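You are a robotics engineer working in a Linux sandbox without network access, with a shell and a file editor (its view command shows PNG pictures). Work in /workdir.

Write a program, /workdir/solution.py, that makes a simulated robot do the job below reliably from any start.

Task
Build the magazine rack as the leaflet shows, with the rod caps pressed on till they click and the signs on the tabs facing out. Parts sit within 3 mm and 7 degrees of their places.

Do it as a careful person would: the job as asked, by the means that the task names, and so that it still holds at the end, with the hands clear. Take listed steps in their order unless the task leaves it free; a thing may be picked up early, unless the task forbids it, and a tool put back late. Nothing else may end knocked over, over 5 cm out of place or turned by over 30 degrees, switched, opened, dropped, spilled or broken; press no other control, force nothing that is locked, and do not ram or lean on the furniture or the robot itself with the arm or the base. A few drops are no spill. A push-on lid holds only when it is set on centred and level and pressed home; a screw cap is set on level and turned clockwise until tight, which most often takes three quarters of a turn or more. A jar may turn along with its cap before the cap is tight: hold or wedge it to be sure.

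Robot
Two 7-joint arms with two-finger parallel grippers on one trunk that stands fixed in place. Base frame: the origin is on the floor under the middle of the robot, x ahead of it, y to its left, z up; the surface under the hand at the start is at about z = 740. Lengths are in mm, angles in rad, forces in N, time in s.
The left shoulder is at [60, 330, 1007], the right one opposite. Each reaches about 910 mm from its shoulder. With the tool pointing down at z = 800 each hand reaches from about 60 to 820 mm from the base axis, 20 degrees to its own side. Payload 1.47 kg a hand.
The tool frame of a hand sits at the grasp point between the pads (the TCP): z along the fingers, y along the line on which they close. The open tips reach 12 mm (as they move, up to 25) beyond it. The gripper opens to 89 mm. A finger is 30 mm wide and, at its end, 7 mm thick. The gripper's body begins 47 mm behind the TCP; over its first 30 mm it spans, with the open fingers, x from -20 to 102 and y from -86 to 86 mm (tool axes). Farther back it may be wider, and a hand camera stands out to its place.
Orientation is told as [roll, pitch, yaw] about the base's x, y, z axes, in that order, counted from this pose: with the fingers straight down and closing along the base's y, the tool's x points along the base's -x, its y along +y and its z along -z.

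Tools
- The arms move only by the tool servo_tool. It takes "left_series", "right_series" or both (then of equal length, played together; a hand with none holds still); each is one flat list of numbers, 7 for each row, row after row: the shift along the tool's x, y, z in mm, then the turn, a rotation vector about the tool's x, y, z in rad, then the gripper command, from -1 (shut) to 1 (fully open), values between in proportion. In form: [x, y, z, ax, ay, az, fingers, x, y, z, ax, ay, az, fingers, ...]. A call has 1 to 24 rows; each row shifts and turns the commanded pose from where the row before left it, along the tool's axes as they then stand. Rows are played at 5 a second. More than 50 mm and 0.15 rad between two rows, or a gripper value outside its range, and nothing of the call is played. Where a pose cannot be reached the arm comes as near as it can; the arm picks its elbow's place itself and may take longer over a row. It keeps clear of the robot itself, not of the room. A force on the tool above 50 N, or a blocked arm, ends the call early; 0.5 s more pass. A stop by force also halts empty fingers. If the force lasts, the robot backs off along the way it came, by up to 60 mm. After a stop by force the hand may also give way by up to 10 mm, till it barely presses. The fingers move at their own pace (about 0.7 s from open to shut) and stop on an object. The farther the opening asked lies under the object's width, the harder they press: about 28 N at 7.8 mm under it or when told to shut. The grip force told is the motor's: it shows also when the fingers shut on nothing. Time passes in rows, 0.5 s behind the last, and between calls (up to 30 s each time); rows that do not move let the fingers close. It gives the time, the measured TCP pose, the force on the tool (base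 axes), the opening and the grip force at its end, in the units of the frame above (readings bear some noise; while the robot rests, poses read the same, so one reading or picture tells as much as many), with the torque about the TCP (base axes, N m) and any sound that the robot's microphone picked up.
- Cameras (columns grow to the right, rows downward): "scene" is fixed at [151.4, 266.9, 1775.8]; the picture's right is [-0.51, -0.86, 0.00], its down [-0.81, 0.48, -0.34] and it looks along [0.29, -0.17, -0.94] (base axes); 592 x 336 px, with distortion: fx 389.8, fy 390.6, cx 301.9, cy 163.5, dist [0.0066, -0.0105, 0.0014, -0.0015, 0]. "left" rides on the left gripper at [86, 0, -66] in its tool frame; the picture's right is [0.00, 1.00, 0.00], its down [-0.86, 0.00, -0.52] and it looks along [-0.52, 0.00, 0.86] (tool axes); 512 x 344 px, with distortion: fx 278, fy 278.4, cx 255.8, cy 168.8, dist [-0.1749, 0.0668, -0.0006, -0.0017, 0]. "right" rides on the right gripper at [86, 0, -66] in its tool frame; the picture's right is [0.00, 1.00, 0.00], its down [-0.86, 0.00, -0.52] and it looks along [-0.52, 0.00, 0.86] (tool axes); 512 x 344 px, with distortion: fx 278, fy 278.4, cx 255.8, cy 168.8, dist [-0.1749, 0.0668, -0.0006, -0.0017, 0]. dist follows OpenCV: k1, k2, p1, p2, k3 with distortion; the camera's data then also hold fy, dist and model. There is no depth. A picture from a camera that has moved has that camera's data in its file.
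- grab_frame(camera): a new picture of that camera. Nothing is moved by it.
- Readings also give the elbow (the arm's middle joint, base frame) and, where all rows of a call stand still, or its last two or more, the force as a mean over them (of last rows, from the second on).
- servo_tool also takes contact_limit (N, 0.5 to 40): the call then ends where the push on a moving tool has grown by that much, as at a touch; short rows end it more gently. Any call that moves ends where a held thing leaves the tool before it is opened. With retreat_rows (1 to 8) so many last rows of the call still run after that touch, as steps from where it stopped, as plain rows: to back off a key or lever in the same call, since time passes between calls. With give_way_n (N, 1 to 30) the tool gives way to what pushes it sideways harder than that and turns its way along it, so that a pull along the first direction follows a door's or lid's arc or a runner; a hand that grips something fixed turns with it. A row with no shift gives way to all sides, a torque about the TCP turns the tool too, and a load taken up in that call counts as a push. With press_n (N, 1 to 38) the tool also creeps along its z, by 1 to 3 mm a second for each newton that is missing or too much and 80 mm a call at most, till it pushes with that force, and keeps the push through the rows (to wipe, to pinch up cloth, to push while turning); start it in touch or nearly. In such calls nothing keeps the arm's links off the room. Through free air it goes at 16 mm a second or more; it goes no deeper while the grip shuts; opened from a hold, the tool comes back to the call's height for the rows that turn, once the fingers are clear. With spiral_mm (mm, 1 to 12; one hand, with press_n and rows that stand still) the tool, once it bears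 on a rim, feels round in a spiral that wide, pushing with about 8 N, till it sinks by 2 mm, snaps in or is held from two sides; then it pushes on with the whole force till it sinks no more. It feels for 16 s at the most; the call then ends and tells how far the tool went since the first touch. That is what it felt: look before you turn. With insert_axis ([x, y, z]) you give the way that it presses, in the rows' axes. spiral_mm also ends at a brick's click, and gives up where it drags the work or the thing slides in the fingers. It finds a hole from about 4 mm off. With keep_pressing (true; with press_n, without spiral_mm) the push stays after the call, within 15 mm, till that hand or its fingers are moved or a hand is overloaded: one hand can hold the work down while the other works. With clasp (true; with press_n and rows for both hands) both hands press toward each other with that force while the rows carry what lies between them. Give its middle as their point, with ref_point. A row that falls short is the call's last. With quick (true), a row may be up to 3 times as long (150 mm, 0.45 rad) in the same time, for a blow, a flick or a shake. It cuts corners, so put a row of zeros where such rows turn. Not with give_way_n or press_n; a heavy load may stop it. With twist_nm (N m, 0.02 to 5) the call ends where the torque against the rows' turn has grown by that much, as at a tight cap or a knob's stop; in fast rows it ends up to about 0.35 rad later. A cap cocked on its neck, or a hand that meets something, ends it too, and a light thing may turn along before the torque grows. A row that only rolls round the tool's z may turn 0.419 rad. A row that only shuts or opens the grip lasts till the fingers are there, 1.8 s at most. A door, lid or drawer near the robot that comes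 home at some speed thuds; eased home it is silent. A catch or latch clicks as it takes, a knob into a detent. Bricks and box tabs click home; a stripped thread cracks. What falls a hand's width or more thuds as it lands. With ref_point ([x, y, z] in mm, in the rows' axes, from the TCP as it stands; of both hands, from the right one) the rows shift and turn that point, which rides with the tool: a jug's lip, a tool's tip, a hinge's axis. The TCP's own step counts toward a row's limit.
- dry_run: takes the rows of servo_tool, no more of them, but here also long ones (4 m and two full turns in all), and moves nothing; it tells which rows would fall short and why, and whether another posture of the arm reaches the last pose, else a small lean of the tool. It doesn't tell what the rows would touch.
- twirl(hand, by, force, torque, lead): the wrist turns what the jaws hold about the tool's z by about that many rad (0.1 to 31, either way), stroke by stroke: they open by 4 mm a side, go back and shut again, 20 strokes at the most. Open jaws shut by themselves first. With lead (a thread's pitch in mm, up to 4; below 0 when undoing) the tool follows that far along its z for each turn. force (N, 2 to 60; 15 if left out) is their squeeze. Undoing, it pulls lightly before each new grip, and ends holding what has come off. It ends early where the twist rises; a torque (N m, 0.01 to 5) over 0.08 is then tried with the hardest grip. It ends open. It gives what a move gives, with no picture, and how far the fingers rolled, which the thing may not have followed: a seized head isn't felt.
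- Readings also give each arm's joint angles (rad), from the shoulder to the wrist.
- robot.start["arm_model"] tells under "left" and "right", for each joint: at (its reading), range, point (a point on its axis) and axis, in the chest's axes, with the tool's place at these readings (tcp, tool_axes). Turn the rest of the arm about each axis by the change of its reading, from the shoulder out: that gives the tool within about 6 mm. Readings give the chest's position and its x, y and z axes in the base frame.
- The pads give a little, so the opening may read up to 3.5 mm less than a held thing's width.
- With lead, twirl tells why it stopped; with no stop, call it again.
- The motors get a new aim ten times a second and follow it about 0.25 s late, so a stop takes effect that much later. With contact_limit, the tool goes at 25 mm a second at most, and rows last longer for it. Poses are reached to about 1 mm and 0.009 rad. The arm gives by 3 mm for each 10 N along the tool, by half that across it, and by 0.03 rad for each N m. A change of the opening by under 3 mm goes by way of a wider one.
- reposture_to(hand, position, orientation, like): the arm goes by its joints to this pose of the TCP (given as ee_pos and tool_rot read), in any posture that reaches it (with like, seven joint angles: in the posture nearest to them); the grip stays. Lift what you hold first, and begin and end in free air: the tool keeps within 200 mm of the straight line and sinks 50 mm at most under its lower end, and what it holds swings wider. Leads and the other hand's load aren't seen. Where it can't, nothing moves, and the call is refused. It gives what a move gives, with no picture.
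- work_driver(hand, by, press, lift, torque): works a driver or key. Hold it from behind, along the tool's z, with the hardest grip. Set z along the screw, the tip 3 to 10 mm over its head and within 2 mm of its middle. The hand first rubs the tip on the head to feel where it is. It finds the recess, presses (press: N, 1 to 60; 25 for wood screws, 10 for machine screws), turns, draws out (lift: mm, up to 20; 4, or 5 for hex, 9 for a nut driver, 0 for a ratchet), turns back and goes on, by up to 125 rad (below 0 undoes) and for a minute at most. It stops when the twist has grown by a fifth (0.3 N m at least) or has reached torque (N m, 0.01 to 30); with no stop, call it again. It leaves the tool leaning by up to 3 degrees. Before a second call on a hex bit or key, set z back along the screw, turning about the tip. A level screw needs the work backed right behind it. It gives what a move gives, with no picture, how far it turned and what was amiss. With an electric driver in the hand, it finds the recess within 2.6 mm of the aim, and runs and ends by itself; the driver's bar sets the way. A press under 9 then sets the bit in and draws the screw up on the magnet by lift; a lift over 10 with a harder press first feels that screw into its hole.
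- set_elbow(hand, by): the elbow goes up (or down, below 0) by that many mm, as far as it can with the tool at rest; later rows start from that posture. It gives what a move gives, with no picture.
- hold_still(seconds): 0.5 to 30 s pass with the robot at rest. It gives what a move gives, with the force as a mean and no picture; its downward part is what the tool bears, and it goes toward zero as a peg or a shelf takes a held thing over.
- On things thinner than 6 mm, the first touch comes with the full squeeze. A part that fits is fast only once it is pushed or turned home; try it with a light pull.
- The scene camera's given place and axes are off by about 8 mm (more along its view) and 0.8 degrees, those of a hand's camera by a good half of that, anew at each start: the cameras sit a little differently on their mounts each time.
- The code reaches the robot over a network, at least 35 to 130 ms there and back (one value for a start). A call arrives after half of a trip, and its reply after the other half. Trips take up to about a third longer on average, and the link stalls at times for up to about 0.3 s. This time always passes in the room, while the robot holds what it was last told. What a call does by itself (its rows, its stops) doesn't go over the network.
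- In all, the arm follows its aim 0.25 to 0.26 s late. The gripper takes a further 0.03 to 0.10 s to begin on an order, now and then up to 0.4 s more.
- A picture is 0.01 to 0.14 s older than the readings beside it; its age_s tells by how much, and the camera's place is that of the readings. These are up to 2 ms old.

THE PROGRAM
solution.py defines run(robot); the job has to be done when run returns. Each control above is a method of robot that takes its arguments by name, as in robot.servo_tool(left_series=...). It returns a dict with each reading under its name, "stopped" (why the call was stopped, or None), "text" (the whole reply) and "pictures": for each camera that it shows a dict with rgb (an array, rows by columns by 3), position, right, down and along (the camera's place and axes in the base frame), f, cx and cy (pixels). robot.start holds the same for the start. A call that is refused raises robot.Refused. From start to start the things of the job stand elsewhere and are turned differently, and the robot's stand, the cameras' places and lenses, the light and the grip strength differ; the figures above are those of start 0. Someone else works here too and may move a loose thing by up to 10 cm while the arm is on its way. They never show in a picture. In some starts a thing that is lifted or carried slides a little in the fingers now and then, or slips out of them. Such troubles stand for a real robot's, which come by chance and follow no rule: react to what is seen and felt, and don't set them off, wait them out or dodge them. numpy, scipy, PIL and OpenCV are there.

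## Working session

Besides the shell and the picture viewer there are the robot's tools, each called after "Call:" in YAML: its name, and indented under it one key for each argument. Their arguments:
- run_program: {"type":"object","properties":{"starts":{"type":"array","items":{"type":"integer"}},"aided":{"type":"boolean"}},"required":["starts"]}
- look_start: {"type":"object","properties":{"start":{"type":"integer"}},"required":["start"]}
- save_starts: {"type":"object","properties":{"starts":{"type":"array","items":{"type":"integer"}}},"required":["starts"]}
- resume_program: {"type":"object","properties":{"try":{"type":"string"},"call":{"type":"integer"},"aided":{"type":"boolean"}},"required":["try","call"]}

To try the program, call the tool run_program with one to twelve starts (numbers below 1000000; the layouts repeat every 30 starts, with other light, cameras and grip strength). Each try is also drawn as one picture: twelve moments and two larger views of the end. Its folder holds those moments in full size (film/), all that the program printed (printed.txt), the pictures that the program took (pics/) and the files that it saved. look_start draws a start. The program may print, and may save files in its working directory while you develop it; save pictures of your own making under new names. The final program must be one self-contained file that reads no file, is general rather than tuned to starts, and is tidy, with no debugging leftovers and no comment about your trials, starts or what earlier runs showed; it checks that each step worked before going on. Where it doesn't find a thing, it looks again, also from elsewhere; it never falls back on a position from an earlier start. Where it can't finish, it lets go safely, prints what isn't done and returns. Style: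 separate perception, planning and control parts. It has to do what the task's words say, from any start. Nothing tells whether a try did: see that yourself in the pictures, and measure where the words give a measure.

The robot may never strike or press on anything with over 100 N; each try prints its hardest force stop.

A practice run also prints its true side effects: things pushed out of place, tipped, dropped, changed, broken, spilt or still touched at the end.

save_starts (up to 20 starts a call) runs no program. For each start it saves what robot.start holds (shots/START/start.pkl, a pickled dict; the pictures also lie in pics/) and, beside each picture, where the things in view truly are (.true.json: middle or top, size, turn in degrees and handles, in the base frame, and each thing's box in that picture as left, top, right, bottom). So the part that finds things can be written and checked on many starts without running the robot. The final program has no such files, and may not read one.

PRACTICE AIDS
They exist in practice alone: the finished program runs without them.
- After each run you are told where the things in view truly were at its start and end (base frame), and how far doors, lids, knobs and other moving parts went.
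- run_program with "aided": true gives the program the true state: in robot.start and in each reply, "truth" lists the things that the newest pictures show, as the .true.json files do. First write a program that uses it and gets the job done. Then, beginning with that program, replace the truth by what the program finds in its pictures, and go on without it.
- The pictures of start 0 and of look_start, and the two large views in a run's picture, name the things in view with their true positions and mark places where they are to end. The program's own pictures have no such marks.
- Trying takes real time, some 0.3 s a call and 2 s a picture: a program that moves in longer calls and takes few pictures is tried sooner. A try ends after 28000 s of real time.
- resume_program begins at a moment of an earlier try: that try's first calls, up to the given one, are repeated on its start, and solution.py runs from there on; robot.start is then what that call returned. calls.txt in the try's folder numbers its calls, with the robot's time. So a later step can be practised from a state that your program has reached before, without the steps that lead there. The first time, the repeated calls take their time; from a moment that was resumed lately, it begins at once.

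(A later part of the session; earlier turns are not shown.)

```bash
cd /workdir && cat src/4_things.py src/5_plan.py
```

```text
# ---------------------------------------------------------------------------------------------
# Perception: the base and the calibration of the cameras on it
# ---------------------------------------------------------------------------------------------

def slot_rectangles():
    """(x, y, length, width) of the base's slots."""
    return ([(SLOT_X, k * SLOT_PITCH, *SLOT_SIZE) for k in range(-2, 3)]
            + [(TAB_SLOT_X, (k - 1.5) * SLOT_PITCH, *TAB_SLOT_SIZE) for k in range(4)])


def rectangle_outline(x, y, length, width, sense, step):
    pieces = []
    for side in (-1, 1):
        dx, dy = length / 2 - 2, width / 2 - 2
        pieces.append(edge((x - dx, y + side * width / 2, 0), (x + dx, y + side * width / 2, 0),
                           (0, side * sense, 0), step[0]))
        pieces.append(edge((x + side * length / 2, y - dy, 0), (x + side * length / 2, y + dy, 0),
                           (side * sense, 0, 0), step[1]))
    return joined(pieces)


BASE_RIM = rectangle_outline(0, 0, *BASE_SIZE[:2], 1, (12, 8))
BASE_OUTLINE = joined([BASE_RIM, *(rectangle_outline(*slot, -1, (16, 5)) for slot in slot_rectangles())])
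BASE_SHAPE = Shape(lambda eye: BASE_OUTLINE, BRIGHT)


def relief(grey, valid):
    """Brightness against that of the surroundings, so that shadows count for little."""
    level = np.log(np.maximum(grey, 0) + 10).astype(np.float32)
    weight = valid.astype(np.float32)
    around = cv2.GaussianBlur(level * weight, (0, 0), 4) / (cv2.GaussianBlur(weight, (0, 0), 4) + 1e-6)
    return np.clip(cv2.GaussianBlur(level, (0, 0), 0.7) - around, -0.3, 0.3) * weight


def base_pattern(yaw, cell):
    """The base as it looks from above when turned so."""
    steps = span(184, cell / 2)
    x, y, _ = (at(yaw=yaw).inv() @ grid(steps, steps)).T
    grey = np.where((np.abs(x) < BASE_SIZE[0] / 2) & (np.abs(y) < BASE_SIZE[1] / 2), 170.0, 80.0)
    for slot_x, slot_y, length, width in slot_rectangles():
        grey[(np.abs(x - slot_x) < length / 2) & (np.abs(y - slot_y) < width / 2)] = 60
    grey = cv2.GaussianBlur(grey.reshape(len(steps), -1), (0, 0), 0.8)[::2, ::2]
    return relief(grey, np.ones_like(grey))


def find_base(view, height=MAT_Z + BASE_SIZE[2]):
    """Searches a whole picture for the base."""
    cell = 2.0
    xs, ys = view.pose.p[0] + span(420, cell), view.pose.p[1] + span(560, cell)
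    colours, valid = view.from_above(at(z=height), xs, ys)
    picture = relief(colours @ BRIGHT, valid)
    best = Found(Pose(), -np.inf)
    for yaw in span(45, 1.5):
        pattern = base_pattern(yaw, cell)
        match = cv2.matchTemplate(picture, pattern, cv2.TM_CCORR)
        row, column = np.array(np.unravel_index(match.argmax(), match.shape)) + len(pattern) // 2
        if match.max() > best.quality:
            best = Found(at(xs[row], ys[column], height, yaw=yaw), match.max())
    return fit([view], BASE_SHAPE, best.pose, (5, 5, 8, 0.5, 0.5, 2))


def calibrate(views, rack):
    """Finds the cameras' mounting errors and the base's pose from pictures of the base from several sides."""
    cameras = list(dict.fromkeys(view.camera for view in views))
    on_rim = (np.arange(len(BASE_OUTLINE.points)) < len(BASE_RIM.points)).astype(int)
    level = at(*rack.p, yaw=rack.yaw)
    slack = np.r_[20, 20, 10, 5e-4, 5e-4, 0.05, np.tile([6, 6, 6, 0.01, 0.01, 0.01, 0.4, 0.4], len(cameras))]
    values = np.r_[np.zeros(6), *(np.r_[camera.mount_error, 0, 0] for camera in cameras)]

    def share_of(trial, camera):
        return trial[6:].reshape(-1, 8)[cameras.index(camera)]

    def apply():
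        for camera in cameras:
            camera.mount_error = share_of(values, camera)[:6]
        for view in views:
            view.update()

    def misses(trial):
        points = level.nudged(trial) @ BASE_OUTLINE.points
        result = []
        for view, (pixels, normal, found, _) in zip(views, edges):
            own = share_of(trial, view.camera)
            projected = view.project(points, (view.tool @ CAMERA_MOUNT).nudged(own))
            result.append((((projected - pixels) * normal).sum(1) + own[6 + on_rim])[found])
        return np.concatenate(result)

    apply()
    rough = [next(search([view], BASE_SHAPE, [rack], grid(span(14, 1), span(14, 1)))).pose for view in views]
    poses = [fit([view], BASE_SHAPE, pose, (5, 5, 8, 1, 1, 1)).pose for view, pose in zip(views, rough)]
    for reach in (2.5, 2.5, 2, 1.5):
        edges = [nearby_edges(view, BASE_OUTLINE.placed(pose), BRIGHT, reach) for view, pose in zip(views, poses)]
        for softness in (3, 1, 0.3):
            values = solve(misses, values, slack, softness, worth=150 * len(views))
        apply()
        poses = [level.nudged(values)] * len(views)
    shown = sum(shown.sum() for *_, shown in edges)
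    return Found(poses[0], np.sum(np.abs(misses(values)) < 0.7) / max(shown, 1))


# ---------------------------------------------------------------------------------------------
# Perception: the loose parts
# ---------------------------------------------------------------------------------------------

class Colour(NamedTuple):
    hue: float
    hue_slack: float
    least_saturation: float
    tint: tuple

    def matches(self, rgb):
        hue, saturation, value = cv2.cvtColor(np.float32(rgb).reshape(1, -1, 3), cv2.COLOR_RGB2HSV)[0].T
        like = np.abs((hue - self.hue + 180) % 360 - 180) < self.hue_slack
        return (like & (saturation > self.least_saturation) & (value > 25)).reshape(np.shape(rgb)[:-1])


COLOURS = {
    "red": Colour(0, 12, 0.6, (1, -0.6, -0.4)),
    "green": Colour(115, 40, 0.35, (-0.5, 1, -0.5)),
    "pink": Colour(334, 19, 0.25, (0.7, -1, 0.3)),
    "yellow": Colour(44, 14, 0.7, (0.6, 0.4, -1)),
    "blue": Colour(213, 22, 0.5, (-1, 0, 1)),
}
WOOD = (0.7, 0, -0.7)


def plate_vertices(plate):
    return np.array([(x, side * plate.thickness / 2, z) for x, z in plate.outline for side in (-1, 1)], float)


def round_vertices(profile):
    turns = np.linspace(0, 2 * np.pi, 20, endpoint=False)
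    return np.array([(radius * np.cos(turn), y, radius * np.sin(turn)) for y, radius in profile for turn in turns])


def body_shape(bodies, step, tint=None, above=-np.inf):
    """A thing made of convex bodies, as far as it stands above a height in its frame."""
    def outline(eye):
        whole = joined([silhouette(vertices, eye, step) for vertices in bodies])
        return whole.only(whole.points[:, 2] > above)
    return Shape(outline, tint)


def top_edge_shape(plate, tint):
    """The narrow upper face of a standing board, which shows even among other boards."""
    top = plate.outline[2:-2]
    half = plate.thickness / 2
    outline = joined([edge((a[0], side * half, a[1]), (b[0], side * half, b[1]), (0, side, 0), 6)
                      for a, b in zip(top, top[1:]) for side in (-1, 1)])
    return Shape(lambda eye: outline, tint)


def face_shape(plate, step):
    """The face of a flat part that is turned toward the eye."""
    def outline(eye):
        y = np.sign(eye[1]) * plate.thickness / 2
        corners = plate.outline
        return joined([edge((a[0], y, a[1]), (b[0], y, b[1]), unit(np.array([b[1] - a[1], 0, a[0] - b[0]])), step)
                       for a, b in zip(corners, corners[1:] + corners[:1])])
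    return Shape(outline)


def distinct(candidates, apart, count):
    """The first few of the candidates that do not lie on an earlier one."""
    kept = []
    for candidate in candidates:
        if all((np.abs(other.pose.step_to(candidate.pose)[:3]) > apart).any() for other in kept):
            kept.append(candidate)
            if len(kept) == count:
                break
    return kept


def colour_spots(view, colour, plane):
    """Where patches of a colour lie on a plane, in its frame; the largest come first."""
    mask = cv2.morphologyEx(np.uint8(colour.matches(view.rgb)) * view.free, cv2.MORPH_OPEN, np.ones((3, 3)))
    _, _, sizes, centres = cv2.connectedComponentsWithStats(mask)
    order = [k for k in np.argsort(-sizes[:, cv2.CC_STAT_AREA]) if k and sizes[k, cv2.CC_STAT_AREA] > 40]
    return [view.on_plane(centres[k], plane) for k in order]


def best_fits(views, shape, candidates, slack):
    fits = [fit(views, shape, candidate.pose, slack) for candidate in candidates]
    for f in fits: note('cand', P6(f.pose), round(f.quality, 2))
    return sorted((found for found in fits if found.quality > GOOD_FIT), key=lambda found: -found.quality)


def find_boards(views, mat, part):
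    """Boards that stand on the project board, left of the base."""
    near = BASE_SIZE[1] / 2 + 10
    shifts = grid(span(96, 8), np.arange(near, near + 350))
    candidates = distinct(search(views, part.at_rest, [mat], shifts), (300, 15, 9), 4)
    return best_fits(views, part.at_rest, candidates, (3, 2, 1, 0, 0, 1))


def find_rods(views, mat, part):
    """Rods that lie on their rests, right of the base."""
    shifts = grid(span(170, 2), span(90, 3) - BASE_SIZE[1] / 2 - ROD_LENGTH - 70, [ROD_REST])
    candidates = distinct(search(views, part.at_rest, [mat], shifts), (15, 300, 9), 3)
    return best_fits(views, part.at_rest, candidates, (2, 3, 1, 0.5, 0, 1))


def find_coloured(views, mat, part):
    """Small parts of one colour that lie or stand on the project board, right of the base."""
    middle = part.middle
    level = mat @ at(z=part.height)
    candidates = []
    for spot in [spot for view in views for spot in colour_spots(view, part.colour, level)[:5]]:
        if spot[1] < -BASE_SIZE[1] / 2 - 15 and abs(spot[0]) < 200:
            poses = [level @ at(*spot, yaw=part.yaw + turn) @ Pose(-middle) for turn in span(10, 10)]
            candidates.append(next(search(views, part.at_rest, poses, grid(span(12, 1), span(12, 1)))))
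    return best_fits(views, part.at_rest, distinct(candidates, (10, 10, 9), 4), (2, 2, 0.5, 0.5, 0, 4))


# ---------------------------------------------------------------------------------------------
# Planning: poses of the tool, grasps and places
# ---------------------------------------------------------------------------------------------

SHOULDERS = {"left": np.array([60.0, 330.0]), "right": np.array([60.0, -330.0])}
CAMERA_DIP = 58.8                  # how far the camera looks below the level when the fingers point down


def tool_at(place, yaw, lean=0.0):
    """Fingers down, with the camera looking toward the yaw; a lean swings both that way."""
    return at(*place, pitch=-lean, yaw=yaw) @ FINGERS_DOWN


def viewpoint(target, distance, yaw, dip):
    """The tool's pose from which its camera looks at a point."""
    axes = (tool_at((0, 0, 0), yaw, CAMERA_DIP - dip) @ CAMERA_MOUNT).axes
    return Pose(np.array(target) - distance * axes[:, 2], axes) @ CAMERA_MOUNT.inv()


def upright_posture(side, tool):
    """Rough joint angles for a pose, with the elbow over the line from the shoulder to the hand."""
    dx, dy = tool.p[:2] - SHOULDERS[side]
    sense = 1 if side == "right" else -1
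    azimuth = np.arctan2(dy, dx)
    wrist = (sense * (azimuth - np.radians(tool.yaw))) % (2 * np.pi) - np.pi
    return [float(sense * azimuth), 0.0, 0.0, 2.0, 0.0, 1.1, float(wrist)]


def pinch(point, yaw, lean, width, depth):
    """The tool's pose in which the shut fingers' tips reach so far past a point."""
    return tool_at(point, yaw, lean) @ at(z=depth - tip_reach(width))


class Part(NamedTuple):
    """How a kind of part is found and taken."""
    name: str
    finder: Callable
    lookouts: tuple                # sets of viewpoints in the rack's frame, to be tried in turn
    at_rest: Shape
    carried: Shape
    grasp: Pose                    # the tool in the part's frame
    width: float                   # between the fingers
    opening: float
    colour: Colour = None
    middle: np.ndarray = None      # of its coloured patch, in its frame
    height: float = 0.0            # of that middle over the project board
    yaw: float = 0.0


def board_part(plate, tint):
    lookouts = [[viewpoint((x, y, 110), distance, 180, 80) for y in ys]
                for x, distance, ys in ((0, 270, (170, 260, 350)), (30, 300, (400, 300, 200)))]
    return Part(plate.name, find_boards, lookouts, top_edge_shape(plate, tint), face_shape(plate, 6),
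                pinch((0, 0, plate.height), 180, 0, plate.thickness, 19.5), plate.thickness, 22)


def rod_part():
    bodies = [round_vertices(ROD_SHAFT), round_vertices(ROD_HEAD)]
    lookouts = [[viewpoint((70, -275, 0), 250, 90, 75)],
                [viewpoint((0, -300, 0), 330, 90, 80), viewpoint((60, -300, 0), 330, 130, 70)]]
    return Part("rod", find_rods, lookouts, body_shape(bodies, 4, WOOD), body_shape(bodies, 4),
                pinch((0, -18.5, 0), 90, 25, 22, 9), 22, 40)


def cap_part():
    red = COLOURS["red"]
    shape = body_shape([round_vertices(CAP_BODY)], 2, red.tint)
    lookouts = [[viewpoint((-20, -260, 0), 240, 270, 55)], [viewpoint((20, -250, 0), 320, 250, 60)]]
    return Part("rod cap", find_coloured, lookouts, shape, shape, pinch((0, 16.5, 0), 270, 8, 22, 3.8), 22, 40,
                red, np.array([0, 11.0, 0]), 11)


def tab_part(name):
    colour = COLOURS[name]
    body = [plate_vertices(TAB)]
    lookouts = [[viewpoint((-100, -240, 0), 300, 0, 75)], [viewpoint((-60, -230, 0), 360, -25, 75)]]
    return Part(f"{name} tab", find_coloured, lookouts, body_shape(body, 2, colour.tint, above=12),
                body_shape(body, 2, colour.tint), pinch((0, 6, TAB.height), -90, 13, TAB.length, 15), TAB.length, 48,
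                colour, np.array([0, 0, 24.0]), 24, 90)


BOARD_PARTS = {DIVIDER: board_part(DIVIDER, BRIGHT), END_BOARD: board_part(END_BOARD, None)}
ROD_PART = rod_part()
CAP_PART = cap_part()

# (target on the rack, distance, yaw, dip)
CALIBRATION_SIGHTS = {
    "left": (((50, -70, 0), 300, 180, 55), ((-50, 50, 0), 270, 180, 85), ((0, 0, 0), 330, 270, 85),
             ((0, 30, 0), 330, 235, 55), ((0, -30, 0), 330, 115, 70)),
    "right": (((0, 0, 0), 330, 170, 85), ((50, -50, 0), 300, 130, 60), ((-50, 0, 0), 300, 90, 85),
              ((0, 0, 0), 330, 90, 45)),
}
OVER_ALL = END_BOARD.height + 45   # with the TCP so high over the base, a hand and a small part clear every board
INSPECTION = at(SLOT_X, 2 * SLOT_PITCH, END_BOARD.height - 5)
INSPECTOR = viewpoint(INSPECTION @ (0, 0, 60), 390, 90, 15)
PARKING = {"left": tool_at((0, 230, 290), 180), "right": tool_at((0, -400, 290), 90)}


def board_slot(index):
    return at(SLOT_X, index * SLOT_PITCH)


def tab_slot(index):
    """Counted from the left; a tab's y axis points out of its sign."""
    return at(TAB_SLOT_X, (1.5 - index) * SLOT_PITCH, yaw=90)


def rod_place(end):
    """At the near (-1) or far (1) end of the boards."""
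    return at(SLOT_X + end * HOLE_X, min(END_BOARD_SLOTS) * SLOT_PITCH - END_BOARD.thickness / 2, HOLE_Z - SLOT_DEPTH)


def tilted_in(slot, plate, inset, across, lift, tilt):
    """A plate with one lower corner dipped into its slot, when the lift is 0; it tilts about the slot's rim."""
    rim = np.array([-plate.length / 2, 0, DIP])
    return slot @ at(rim[0] + inset, across, lift, pitch=-tilt) @ Pose(-rim)


def next_try(misses, play=0.5, doubt=0.9):
    """Where across a slot to try, given the places at which the plate stood on the rim."""
    spots = span(4 * doubt, 0.1)
    belief = np.exp(-0.5 * (spots / doubt) ** 2)
    for miss in misses:
        belief[np.abs(spots - miss) < play] *= 0.1
    return spots[ndimage.uniform_filter1d(belief, 9).argmax()]


DIP = 4.5
GOOD_FIT = 0.6
```

```bash
cd /workdir && cat src/6_control.py; cat dev/hook.py dev/off.py
```

```text
# ---------------------------------------------------------------------------------------------
# Control: the hands
# ---------------------------------------------------------------------------------------------

class Link:
    """The robot, with its newest readings."""

    def __init__(self, robot):
        self.robot = robot
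        self.readings = dict(robot.start)
        self.heard_click = False

    def call(self, tool, **arguments):
        try:
            reply = getattr(self.robot, tool)(**arguments)
        except self.robot.Refused as refusal:
            raise Trouble(f"the robot refused {tool}: {refusal}") from refusal
        self.readings.update(reply)
        self.heard_click |= any(sound in str(reply.get("heard")) for sound in ("snap", "click"))
        return reply


class Hand:
    """One arm with its gripper and camera."""

    MAX_ROWS = 24

    def __init__(self, link, side):
        self.link, self.side = link, side
        self.camera = Camera()
        self.aim = self.pose
        self.opening = FULL_GAP

    def reading(self, name):
        return self.link.readings[f"{self.side}_{name}"]

    @property
    def pose(self):
        return at(*self.reading("ee_pos"), *np.degrees(self.reading("tool_rot"))) @ FINGERS_DOWN

    @property
    def gap(self):
        return self.reading("finger_gap")

    def holds(self, part):
        return -3.5 < self.gap - part.width < 2

    def look(self):
        picture = self.link.call("grab_frame", camera=self.side)["pictures"][self.side]
        return View(picture, self.camera, self.pose, self.gap)

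    def _play(self, stations, **options):
        """Runs through poses, one to a row. Gives the last reply."""
        grip = 2 * self.opening / FULL_GAP - 1
        for first in range(0, len(stations), self.MAX_ROWS):
            series, start = [], self.aim
            for station in stations[first:first + self.MAX_ROWS]:
                series += [*map(float, self.aim.step_to(station)), float(grip)]
                self.aim = station
            reply = self.link.call("servo_tool", **{f"{self.side}_series": series}, **options)
            if reply["stopped"] or np.linalg.norm(self.pose.p - self.aim.p) > 15:
                self.aim = self._nearest_on([start, *stations[first:first + self.MAX_ROWS]])
                return dict(reply, stopped=reply["stopped"] or "out of reach")
        return reply

    def _nearest_on(self, stations):
        """The commanded pose after a stop: it lies on the rows' line, as far along as the tool got."""
        line = [a.nudged(a.step_to(b) * share) for a, b in zip(stations, stations[1:]) for share in np.linspace(0, 1, 21)]
        tool = self.pose
        nearest = min(line, key=lambda pose: np.linalg.norm(pose.p - tool.p))
        return nearest if np.linalg.norm(nearest.p - tool.p) < 4 else tool

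    def _stations(self, waypoints, step):
        stations, start = [], self.aim
        for waypoint in waypoints:
            way = start.step_to(waypoint)
            count = int(np.ceil(max(np.linalg.norm(way[:3]) / step, np.linalg.norm(way[3:]) / min(0.14, step / 150))
                                - 1e-3))
            stations += [start.nudged(way * (k + 1) / count) for k in range(count)]
            start = waypoint
        return stations or [self.aim]

    def go(self, *waypoints, step=40, rest=0):
        """Moves through free air in straight lines, by `step` mm a row.

        The tool scatters about its commanded pose, so each arrival corrects only a share of what it is off.
        """
        stopped = self._play(self._stations(waypoints, step) + [waypoints[-1]] * rest)["stopped"]
        if stopped:
            raise Trouble(f"the {self.side} hand did not get through: {stopped}")
        self.aim = self.aim.nudged(0.35 * self.aim.step_to(self.pose))

    def travel(self, target, over, step=40, rest=0):
        """Goes up, across and down, with the TCP no lower than `over` on the way across."""
        corners = [pose.shifted(UP * max(0.0, over - pose.p[2])) for pose in (self.aim, target)]
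        self.go(*corners, target, step=step, rest=rest)

    def close_in(self, target, way, distances):
        """Goes to a pose in stages, from a direction, to arrive more exactly."""
        for distance in (*distances, 0):
            self.go(target.shifted(distance * np.asarray(way)), step=20)

    def feel(self, *waypoints, limit, step):
        """Moves until the push on the hand has grown by the limit. Tells whether it met something."""
        return bool(self._play(self._stations(waypoints, step), contact_limit=limit)["stopped"])

    def open_to(self, opening, rest=2):
        self.opening = opening
        self._play([self.aim] * rest)

    def swing_to(self, target):
        """Goes to a pose by the joints and takes a posture with the elbow up."""
        angles = Rotation.from_matrix(target.axes @ FINGERS_DOWN.axes).as_euler("xyz")
        reply = self.link.call("reposture_to", hand=self.side, position=target.p.tolist(),
                               orientation=angles.tolist(), like=upright_posture(self.side, target))
        self.aim = self.pose
        if reply["stopped"]:
            raise Trouble(f"the {self.side} arm was stopped: {reply['stopped']}")




# ===== development hooks =====
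import pickle as _pk, sys as _sys
np.set_printoptions(precision=2, suppress=True, linewidth=200)
def P6(p): return np.r_[p.p, Rotation.from_matrix(p.axes).as_euler('xyz', degrees=True)].round(2)
_LOG = []
class _Spy:
    def __init__(s, r):
        s.old = []; s._r = r; s.start = r.start; s.Refused = r.Refused; s.f = open('trace.txt', 'w')
        if 'FROM' in globals():
            _LOG.extend(_pk.load(open(f'/workdir/runs/{FROM[0]}/log.pk', 'rb'))[:FROM[1] + 1]); s.start = {}
            for o in _LOG:
                if not isinstance(o[2], str): s.start.update(o[2])
        else: _LOG.append(('start', {}, s.start))
    def __getattr__(s, n):
        def call(**k):
            if len(_LOG) < len(s.old):
                o = s.old[len(_LOG)]; assert o[0] == n, ('replay differs', len(_LOG), o[0], n)
                _LOG.append(o)
                if isinstance(o[2], str): raise s.Refused(o[2])
                return o[2]
            try: rep = getattr(s._r, n)(**k)
            except s.Refused as e:
                _LOG.append((n, k, str(e))); print(len(_LOG) - 1, n, 'REFUSED', e, file=s.f, flush=True); raise
            _LOG.append((n, k, rep))
            hs = [h for h in ('left', 'right') if h + '_series' in k or k.get('hand') == h]
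            o = {a: b for a, b in k.items() if 'series' not in a and a not in ('position', 'orientation', 'like', 'hand')}
            line = f"{len(_LOG)-1} {n[:5]} {o or ''}"
            for h in hs:
                if h + '_ee_pos' in rep:
                    line += f" t{rep['time_s']} {h[0]} n{len(k.get(h+'_series',[]))//7} {rep[h+'_ee_pos']} {np.degrees(rep[h+'_tool_rot']).round(1)} F{rep[h+'_wrist_force']} T{rep[h+'_torque']} g{rep[h+'_finger_gap']} e{rep[h+'_elbow'][2]:.0f}"
            ex = [l for l in rep.get('text', '').split('\n') if not l.startswith(('left_', 'right_', 'chest', 'time_s', 'taken', 'left joints', 'right joints'))]
            print(line, *ex, file=s.f, flush=True)
            return rep
        return call
def note(*a):
    print(f'[{len(_LOG)-1}]', *a, file=_NOTES, flush=True)
_NOTES = open('notes.txt', 'w') if 'OFFLINE' not in globals() else _sys.stdout
_run = run
def run(robot):
    try: _run(_Spy(robot))
    finally: _pk.dump(_LOG, open('log.pk', 'wb'))
def dev_steps(b):
    steps = b.steps()
    if 'FROM' not in globals(): return steps
    rd = {}; V = []
    for n, k, r in _LOG:
        if isinstance(r, str): continue
        rd.update(r)
        if n == 'grab_frame' and len(V) < 10:
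            h = k['camera']; V.append(View(r['pictures'][h], getattr(b, h).camera, at(*rd[h+'_ee_pos'], *np.degrees(rd[h+'_tool_rot'])) @ FINGERS_DOWN, rd[h+'_finger_gap']))
    b.rack = calibrate(V, find_base(V[0]).pose).pose
    for h in (b.left, b.right): h.opening = 0 if h.reading('finger_force') > 10 else h.gap
    if 'EXTRA' in globals(): return [('extra', lambda: EXTRA(b))]
    return steps[[n for n, _ in steps].index(FROM[2]):]
# offline helpers
import glob,pickle,sys,time,os
exec(''.join(open(f).read() for f in sorted(glob.glob('/workdir/src/[1-9]*.py'))))
np.set_printoptions(precision=2,suppress=True,linewidth=200)
def P6(p): return np.r_[p.p,Rotation.from_matrix(p.axes).as_euler('xyz',degrees=True)].round(2)
def oldview(f,cam,h):
    p=pickle.load(open(f,'rb'));r=p['read']
    return View(p,cam,at(*r[h+'_ee_pos'],*np.degrees(r[h+'_tool_rot']))@FINGERS_DOWN,r[h+'_finger_gap'])
def draw(v,items=(),s=2,gam=.7,crop=None,label=''):
    im=(255*(np.clip(v.rgb,0,255)/255)**gam).astype(np.uint8)[...,::-1].copy(); im[v.free==0,0]=90
    im=cv2.resize(im,None,fx=s,fy=s,interpolation=cv2.INTER_CUBIC);allp=[]
    for k,(sh,po) in enumerate(items):
        px=v.project(sh.placed(po,v).points);allp.append(px)
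        for u in ((px+.5)*s-.5): cv2.circle(im,(int(u[0]*16),int(u[1]*16)),12,[(0,255,0),(255,255,0),(255,0,255)][k%3],-1,cv2.LINE_AA,4)
    if crop and allp:
        a=np.concatenate(allp);lo=np.maximum(a.min(0)-crop,0)*s;hi=(a.max(0)+crop)*s; im=im[int(lo[1]):int(hi[1]),int(lo[0]):int(hi[0])].copy()
    if im.size==0: im=np.zeros((20,20,3),np.uint8)
    cv2.putText(im,str(label),(2,12),0,.45,(0,255,255))
    return im
def pack(ims,cols,f='/tmp/a.png'):
    R=[]
    for k in range(0,len(ims),cols):
        r=ims[k:k+cols];h=max(i.shape[0] for i in r); R.append(np.hstack([np.pad(i,((0,h-i.shape[0]),(0,4),(0,0))) for i in r]))
    w=max(i.shape[1] for i in R); cv2.imwrite(f,np.vstack([np.pad(i,((0,4),(0,w-i.shape[1]),(0,0))) for i in R]))
def load(run):
    """views by call number"""
    log=pickle.load(open(f'/workdir/runs/{run}/log.pk','rb')); cams={'left':Camera(),'right':Camera()}; rd={}; V={}
    for i,(n,k,r) in enumerate(log):
        if isinstance(r,str): continue
        rd.update(r)
        if n=='grab_frame' and k['camera']!='scene':
            h=k['camera']; V[i]=View(r['pictures'][h],cams[h],at(*rd[h+'_ee_pos'],*np.degrees(rd[h+'_tool_rot']))@FINGERS_DOWN,rd[h+'_finger_gap']); V[i].side=h; V[i].gap=rd[h+'_finger_gap']
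    for v in V.values(): v.update()
    return log,V
def note(*a): print(*a)
```

```bash
cd /workdir && cat src/7_steps.py
```

```text
# ---------------------------------------------------------------------------------------------
# The job, step by step
# ---------------------------------------------------------------------------------------------

class Builder:
    """Knows the hands and where the rack stands, and does the leaflet's steps."""

    def __init__(self, robot):
        self.link = Link(robot)
        self.left, self.right = Hand(self.link, "left"), Hand(self.link, "right")
        self.rack = None
        self.sightings = {}

    @property
    def mat(self):
        return self.rack @ at(z=-BASE_SIZE[2])

    def travel(self, hand, target, **options):
        hand.travel(target, self.rack.p[2] + OVER_ALL, **options)

    def look_from(self, hand, viewpoint_on_rack):
        self.travel(hand, self.rack @ viewpoint_on_rack, rest=2)
        return hand.look()

    def park(self, hand):
        self.travel(hand, self.rack @ PARKING[hand.side])

    # Step 1 -----------------------------------------------------------------------------------

    def survey_base(self):
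        for hand in (self.left, self.right):
            hand.go(hand.aim.shifted((0, 0, max(0.0, TABLE_Z + 340 - hand.aim.p[2]))))
        self.right.swing_to(tool_at((400, -400, TABLE_Z + 340), 120))
        overviews = [viewpoint((x, y, MAT_Z), 450, 180, 80) for x, y in ((450, 130), (450, 330), (400, -70))]
        self.left.swing_to(overviews[0])
        for overview in overviews:
            self.left.go(overview)
            views = [self.left.look()]
            self.rack, quality = find_base(views[0])
            if quality > GOOD_FIT:
                break
        else:
            raise Trouble("the base is not to be seen")
        for hand in (self.left, self.right):
            views += [self.look_from(hand, viewpoint(*sight)) for sight in CALIBRATION_SIGHTS[hand.side]]
            self.rack, quality = calibrate(views, self.rack)
            note('cal', P6(self.rack), quality, hand.camera.mount_error * [1, 1, 1, 1e3, 1e3, 1e3])
            if quality < GOOD_FIT:
                raise Trouble("the pictures of the base do not agree")
            if hand is self.left:
                self.park(hand)

    # Taking parts -----------------------------------------------------------------------------

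    def sight(self, hand, part):
        """Where such a part lies, from an earlier look or a new one."""
        known = self.sightings.setdefault(part.name, [])
        for lookout in part.lookouts:
            if not known:
                known += part.finder([self.look_from(hand, place) for place in lookout], self.mat, part)
        if not known:
            raise Trouble(f"no {part.name} is to be seen")
        return known.pop(0).pose

    def fetch(self, hand, part):
        """Takes a part and lifts it out of its holder. Gives its pose in the tool's frame."""
        for _ in range(4):
            place = self.sight(hand, part)
            hand.opening = part.opening
            above = (place @ part.grasp).shifted((0, 0, 55))
            self.travel(hand, above, rest=2)
            place, quality = fit([hand.look()], part.at_rest, place, (1.5, 1.5, 0.3, 0, 0, 1))
            note('close', part.name, P6(self.rack.inv() @ place), quality)
            if quality > 0.4 and self.grip(hand, part, place):
                held = hand.pose.inv() @ place
                hand.go(hand.aim.shifted((0, 0, 25)), step=10)
                return held
            hand.go(above)
            self.sightings[part.name].clear()
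        raise Trouble(f"the {part.name} could not be taken")

    def grip(self, hand, part, place):
        """Shuts the fingers on a part; a little higher, if they catch on its holder."""
        grasp = place @ part.grasp
        hand.close_in(grasp.shifted(28 * UP), UP, (12,))
        if hand.feel(grasp, limit=5, step=4):
            return False
        for lift in (0, 1, 2):
            if lift:
                hand.go(grasp.shifted(lift * UP))
            hand.open_to(0)
            note('grip', lift, hand.gap, P6(grasp.inv() @ hand.pose))
            if hand.holds(part):
                return True
            hand.open_to(part.opening)
        return False

    # Steps 2, 3 and 6: flat parts into slots --------------------------------------------------

    def seat(self, hand, held, plate, slot):
        """Dips one corner into the slot, slides it to the slot's end, levels the plate and presses it down."""
        inset = plate.inset
        corner = held @ (-plate.length / 2, 0, 0)

        def tool(lift, tilt=plate.tilt):
            return tilted_in(slot, plate, inset, across, lift, tilt) @ held.inv()

        misses = []
        for _ in range(10):
            across = next_try(misses)
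            hand.close_in(tool(DIP + 2.5), UP, () if misses else (8, 4))
            blocked = hand.feel(tool(0), limit=3, step=0.7)
            note('peck', round(across, 2), blocked, (slot.inv() @ hand.pose @ corner).round(2), hand.reading('wrist_force'))
            if not blocked:
                break
            misses.append((slot.inv() @ hand.pose @ corner)[1])
        else:
            return False
        inset = -2.0
        wall = hand.feel(tool(0), limit=3, step=0.7)
        inset = (slot.inv() @ hand.aim @ held @ (-plate.length / 2, 0, DIP))[0] + plate.length / 2
        note('wall', wall, round(inset, 2), hand.reading('wrist_force'))
        if hand.feel(tool(-1.5, tilt=0), limit=6, step=1.2):
            note('level blocked', P6(slot.inv() @ hand.pose @ held), hand.reading('wrist_force'))
            return False
        inset += 0.6
        hand.feel(tool(DIP - SLOT_DEPTH - 6, tilt=0), limit=12, step=1.2)
        note('seated', P6(slot.inv() @ hand.pose @ held), hand.reading('wrist_force'), hand.reading('torque'))
        return (slot.inv() @ hand.pose @ held).p[2] < 2.7 - SLOT_DEPTH

    def release(self, hand, part, opening):
        """Lets the part settle between barely opened fingers before they leave it."""
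        hand.open_to(part.width + 3.5, rest=4)
        hand.open_to(opening)
        hand.go(hand.aim.shifted((0, 0, 30)), step=10)

    def inspect_board(self, part, held):
        """Shows the carried board to the right camera."""
        shown = self.rack @ INSPECTION @ held.inv()
        self.left.travel(shown, shown.p[2], step=30, rest=2)
        view = self.right.look()
        guess = self.left.pose @ held
        grip = at(z=part.grasp.p[2] - 15)
        poses = [guess @ grip @ at(pitch=pitch) @ grip.inv() for pitch in span(12, 1)]
        rough = next(search([view], part.carried, poses, grid(span(15, 1.5), [0], span(15, 1.5))))
        found = fit([view], part.carried, rough.pose, (2, 0.3, 2, 0.2, 1, 0.1))
        note('held', P6(guess.inv() @ found.pose), found.quality)
        if found.quality < 0.4 or not self.left.holds(part):
            raise Trouble(f"the {part.name} has left the fingers")
        step = guess.step_to(found.pose) * (1, 0, 1, 0, 1, 0)
        return held.nudged(step)

    def set_board(self, plate, index):
        hand, part = self.left, BOARD_PARTS[plate]
        self.travel(self.right, self.rack @ INSPECTOR)
        held = self.fetch(hand, part)
        held = part.grasp.inv().nudged(part.grasp.inv().step_to(held) * (1, 0, 1, 0, 0, 0))
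        slot = self.rack @ board_slot(index)
        for _ in range(3):
            held = self.inspect_board(part, held)
            hand.go(*(slot @ at(z=height) @ held.inv() for height in (DIVIDER.height + 5, 25)), step=30)
            if self.seat(hand, held, plate, slot):
                self.release(hand, part, part.opening)
                view = hand.look()
                f = fit([view], part.at_rest, next(search([view], part.at_rest, [slot @ at(z=-10)], grid([0], span(14, .5)))).pose, (0, 2, 0, 0, 0, .3)); note('lean', P6(slot.inv() @ f.pose), f.quality)
                return
        raise Trouble(f"the {part.name} does not go into its slot")

    def set_tab(self, index, colour):
        hand = self.tab_hand
        part = tab_part(colour)
        held = self.fetch(hand, part)
        slot = self.rack @ tab_slot(index)
        for _ in range(3):
            hover = slot @ at(z=DIP + 10)
            self.travel(hand, hover @ held.inv(), step=30, rest=2)
            held = self.measure_held(hand, part, held, (2, 2, 2, 5, 3, 1))
            if self.seat(hand, held, TAB, slot):
                self.release(hand, part, part.width + 3.5)
                hand.look()
                return
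        raise Trouble(f"the {part.name} does not go into its slot")

    def measure_held(self, hand, part, held, slack):
        view = hand.look()
        guess = hand.pose @ held
        found = fit([view], part.carried, guess, slack, reaches=(8, 4, 2.5, 1.5))
        note('held', P6(guess.inv() @ found.pose), found.quality)
        if not hand.holds(part):
            raise Trouble(f"the {part.name} has left the fingers")
        return hand.pose.inv() @ found.pose

    # Step 4: the rods -------------------------------------------------------------------------

    def thread_rod(self, end):
        hand = self.right
        place = self.rack @ rod_place(end)
        held = self.fetch(hand, ROD_PART)
        before = place @ at(y=-ROD_LENGTH - 15)
        hand.go(before @ at(y=-30) @ held.inv(), before @ held.inv(), step=30, rest=2)
        for _ in range(3):
            held = self.measure_held(hand, ROD_PART, held, (0.5, 0.5, 1.5, 2, 0, 1))
            hand.close_in(before @ at(y=10) @ held.inv(), -place.axes[:, 1], (10, 5))
            blocked = hand.feel(place @ held.inv(), limit=6, step=4)
            note('rod', blocked, P6(place.inv() @ hand.pose @ held), hand.reading('wrist_force'), hand.reading('torque'))
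            if (place.inv() @ hand.pose @ held).p[1] > -2:
                hand.open_to(ROD_PART.opening)
                hand.go(hand.aim @ at(z=-50), step=15)
                hand.look()
                return
            hand.go(before @ held.inv(), step=10)
        raise Trouble("the rod does not go through the boards")

    # Step 5: the caps -------------------------------------------------------------------------

    def press_cap(self, end):
        hand, backer = self.left, self.right
        rod = self.rack @ rod_place(end) @ at(y=-1)
        place = rod @ at(y=ROD_LENGTH - CAP_BORE_DEPTH)
        outward = place.axes[:, 1]
        self.park(backer)
        held = self.fetch(hand, CAP_PART)
        self.travel(hand, place @ at(y=45) @ held.inv(), step=35, rest=2)
        backer.opening = ROD_PART.opening
        self.travel(backer, rod @ ROD_PART.grasp @ at(z=-60), rest=2)
        backer.look()
        backer.feel(rod @ ROD_PART.grasp, limit=5, step=5)
        backer.open_to(0)
        note('backer gap', backer.gap)
        held = self.measure_held(hand, CAP_PART, held, (0.5, 1.5, 1.5, 4, 0, 1))
        hand.close_in(place @ at(y=22) @ held.inv(), outward, (12, 6))
        self.link.heard_click = False
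        met = hand.feel(place @ at(y=-16) @ held.inv(), limit=14, step=1.5)
        backer.aim = backer.pose
        st = lambda t: note(t, P6(place.inv() @ hand.pose @ held), hand.reading('wrist_force'), backer.reading('wrist_force'), (rod.inv() @ backer.pose @ ROD_PART.grasp.inv()).p, self.link.heard_click)
        st(met)
        if end < 0:
            a0 = hand.aim
            for k in range(1, 9):
                hand.go(a0.shifted(k * outward), rest=4); hand.aim = a0.shifted(k * outward); st(('pull', k, self.link.readings.get('heard')))
                if self.link.readings.get('heard') == 'pop': break
            met = hand.feel(place @ at(y=-16) @ held.inv(), limit=14, step=1.5)
            backer.aim = backer.pose
            st(met)
        for h, p in ((hand, CAP_PART), (backer, ROD_PART)):
            h.open_to(p.opening)
        for h in (hand, backer):
            h.go(h.aim @ at(z=-50), step=15)
            h.look()

    def prepare_tabs(self):
        self.tab_hand, idle = (self.left, self.right) if self.rack.p[1] < 135 else (self.right, self.left)
        self.park(self.left)
        self.park(self.right)
        if idle is self.right:
            idle.go(tool_at((450, -600, 1080), 90))
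        self.tab_hand.swing_to(self.rack @ tool_at((-60, -150, 310), 0))

    def steps(self):
        return [("finding the base", self.survey_base),
                *((f"divider {k + 1}", partial(self.set_board, DIVIDER, slot)) for k, slot in enumerate(DIVIDER_SLOTS)),
                *((f"end board {k + 1}", partial(self.set_board, END_BOARD, slot)) for k, slot in enumerate(END_BOARD_SLOTS)),
                ("parking", partial(self.park, self.left)),
                ("near rod", partial(self.thread_rod, -1)), ("far rod", partial(self.thread_rod, 1)),
                ("near cap", partial(self.press_cap, -1)), ("far cap", partial(self.press_cap, 1)),
                ("parking", self.prepare_tabs),
                *((f"{colour} tab", partial(self.set_tab, k, colour)) for k, colour in enumerate(TABS_FROM_LEFT))]


def run(robot):
    builder = Builder(robot)
    for name, step in dev_steps(builder):
        note('=====', name)
        try:
            step()
        except Trouble as trouble:
            print(f"Not done: {name}, since {trouble}")
            note(f"Not done: {name}, since {trouble}")
            return
        if name == globals().get('LAST'): return
```

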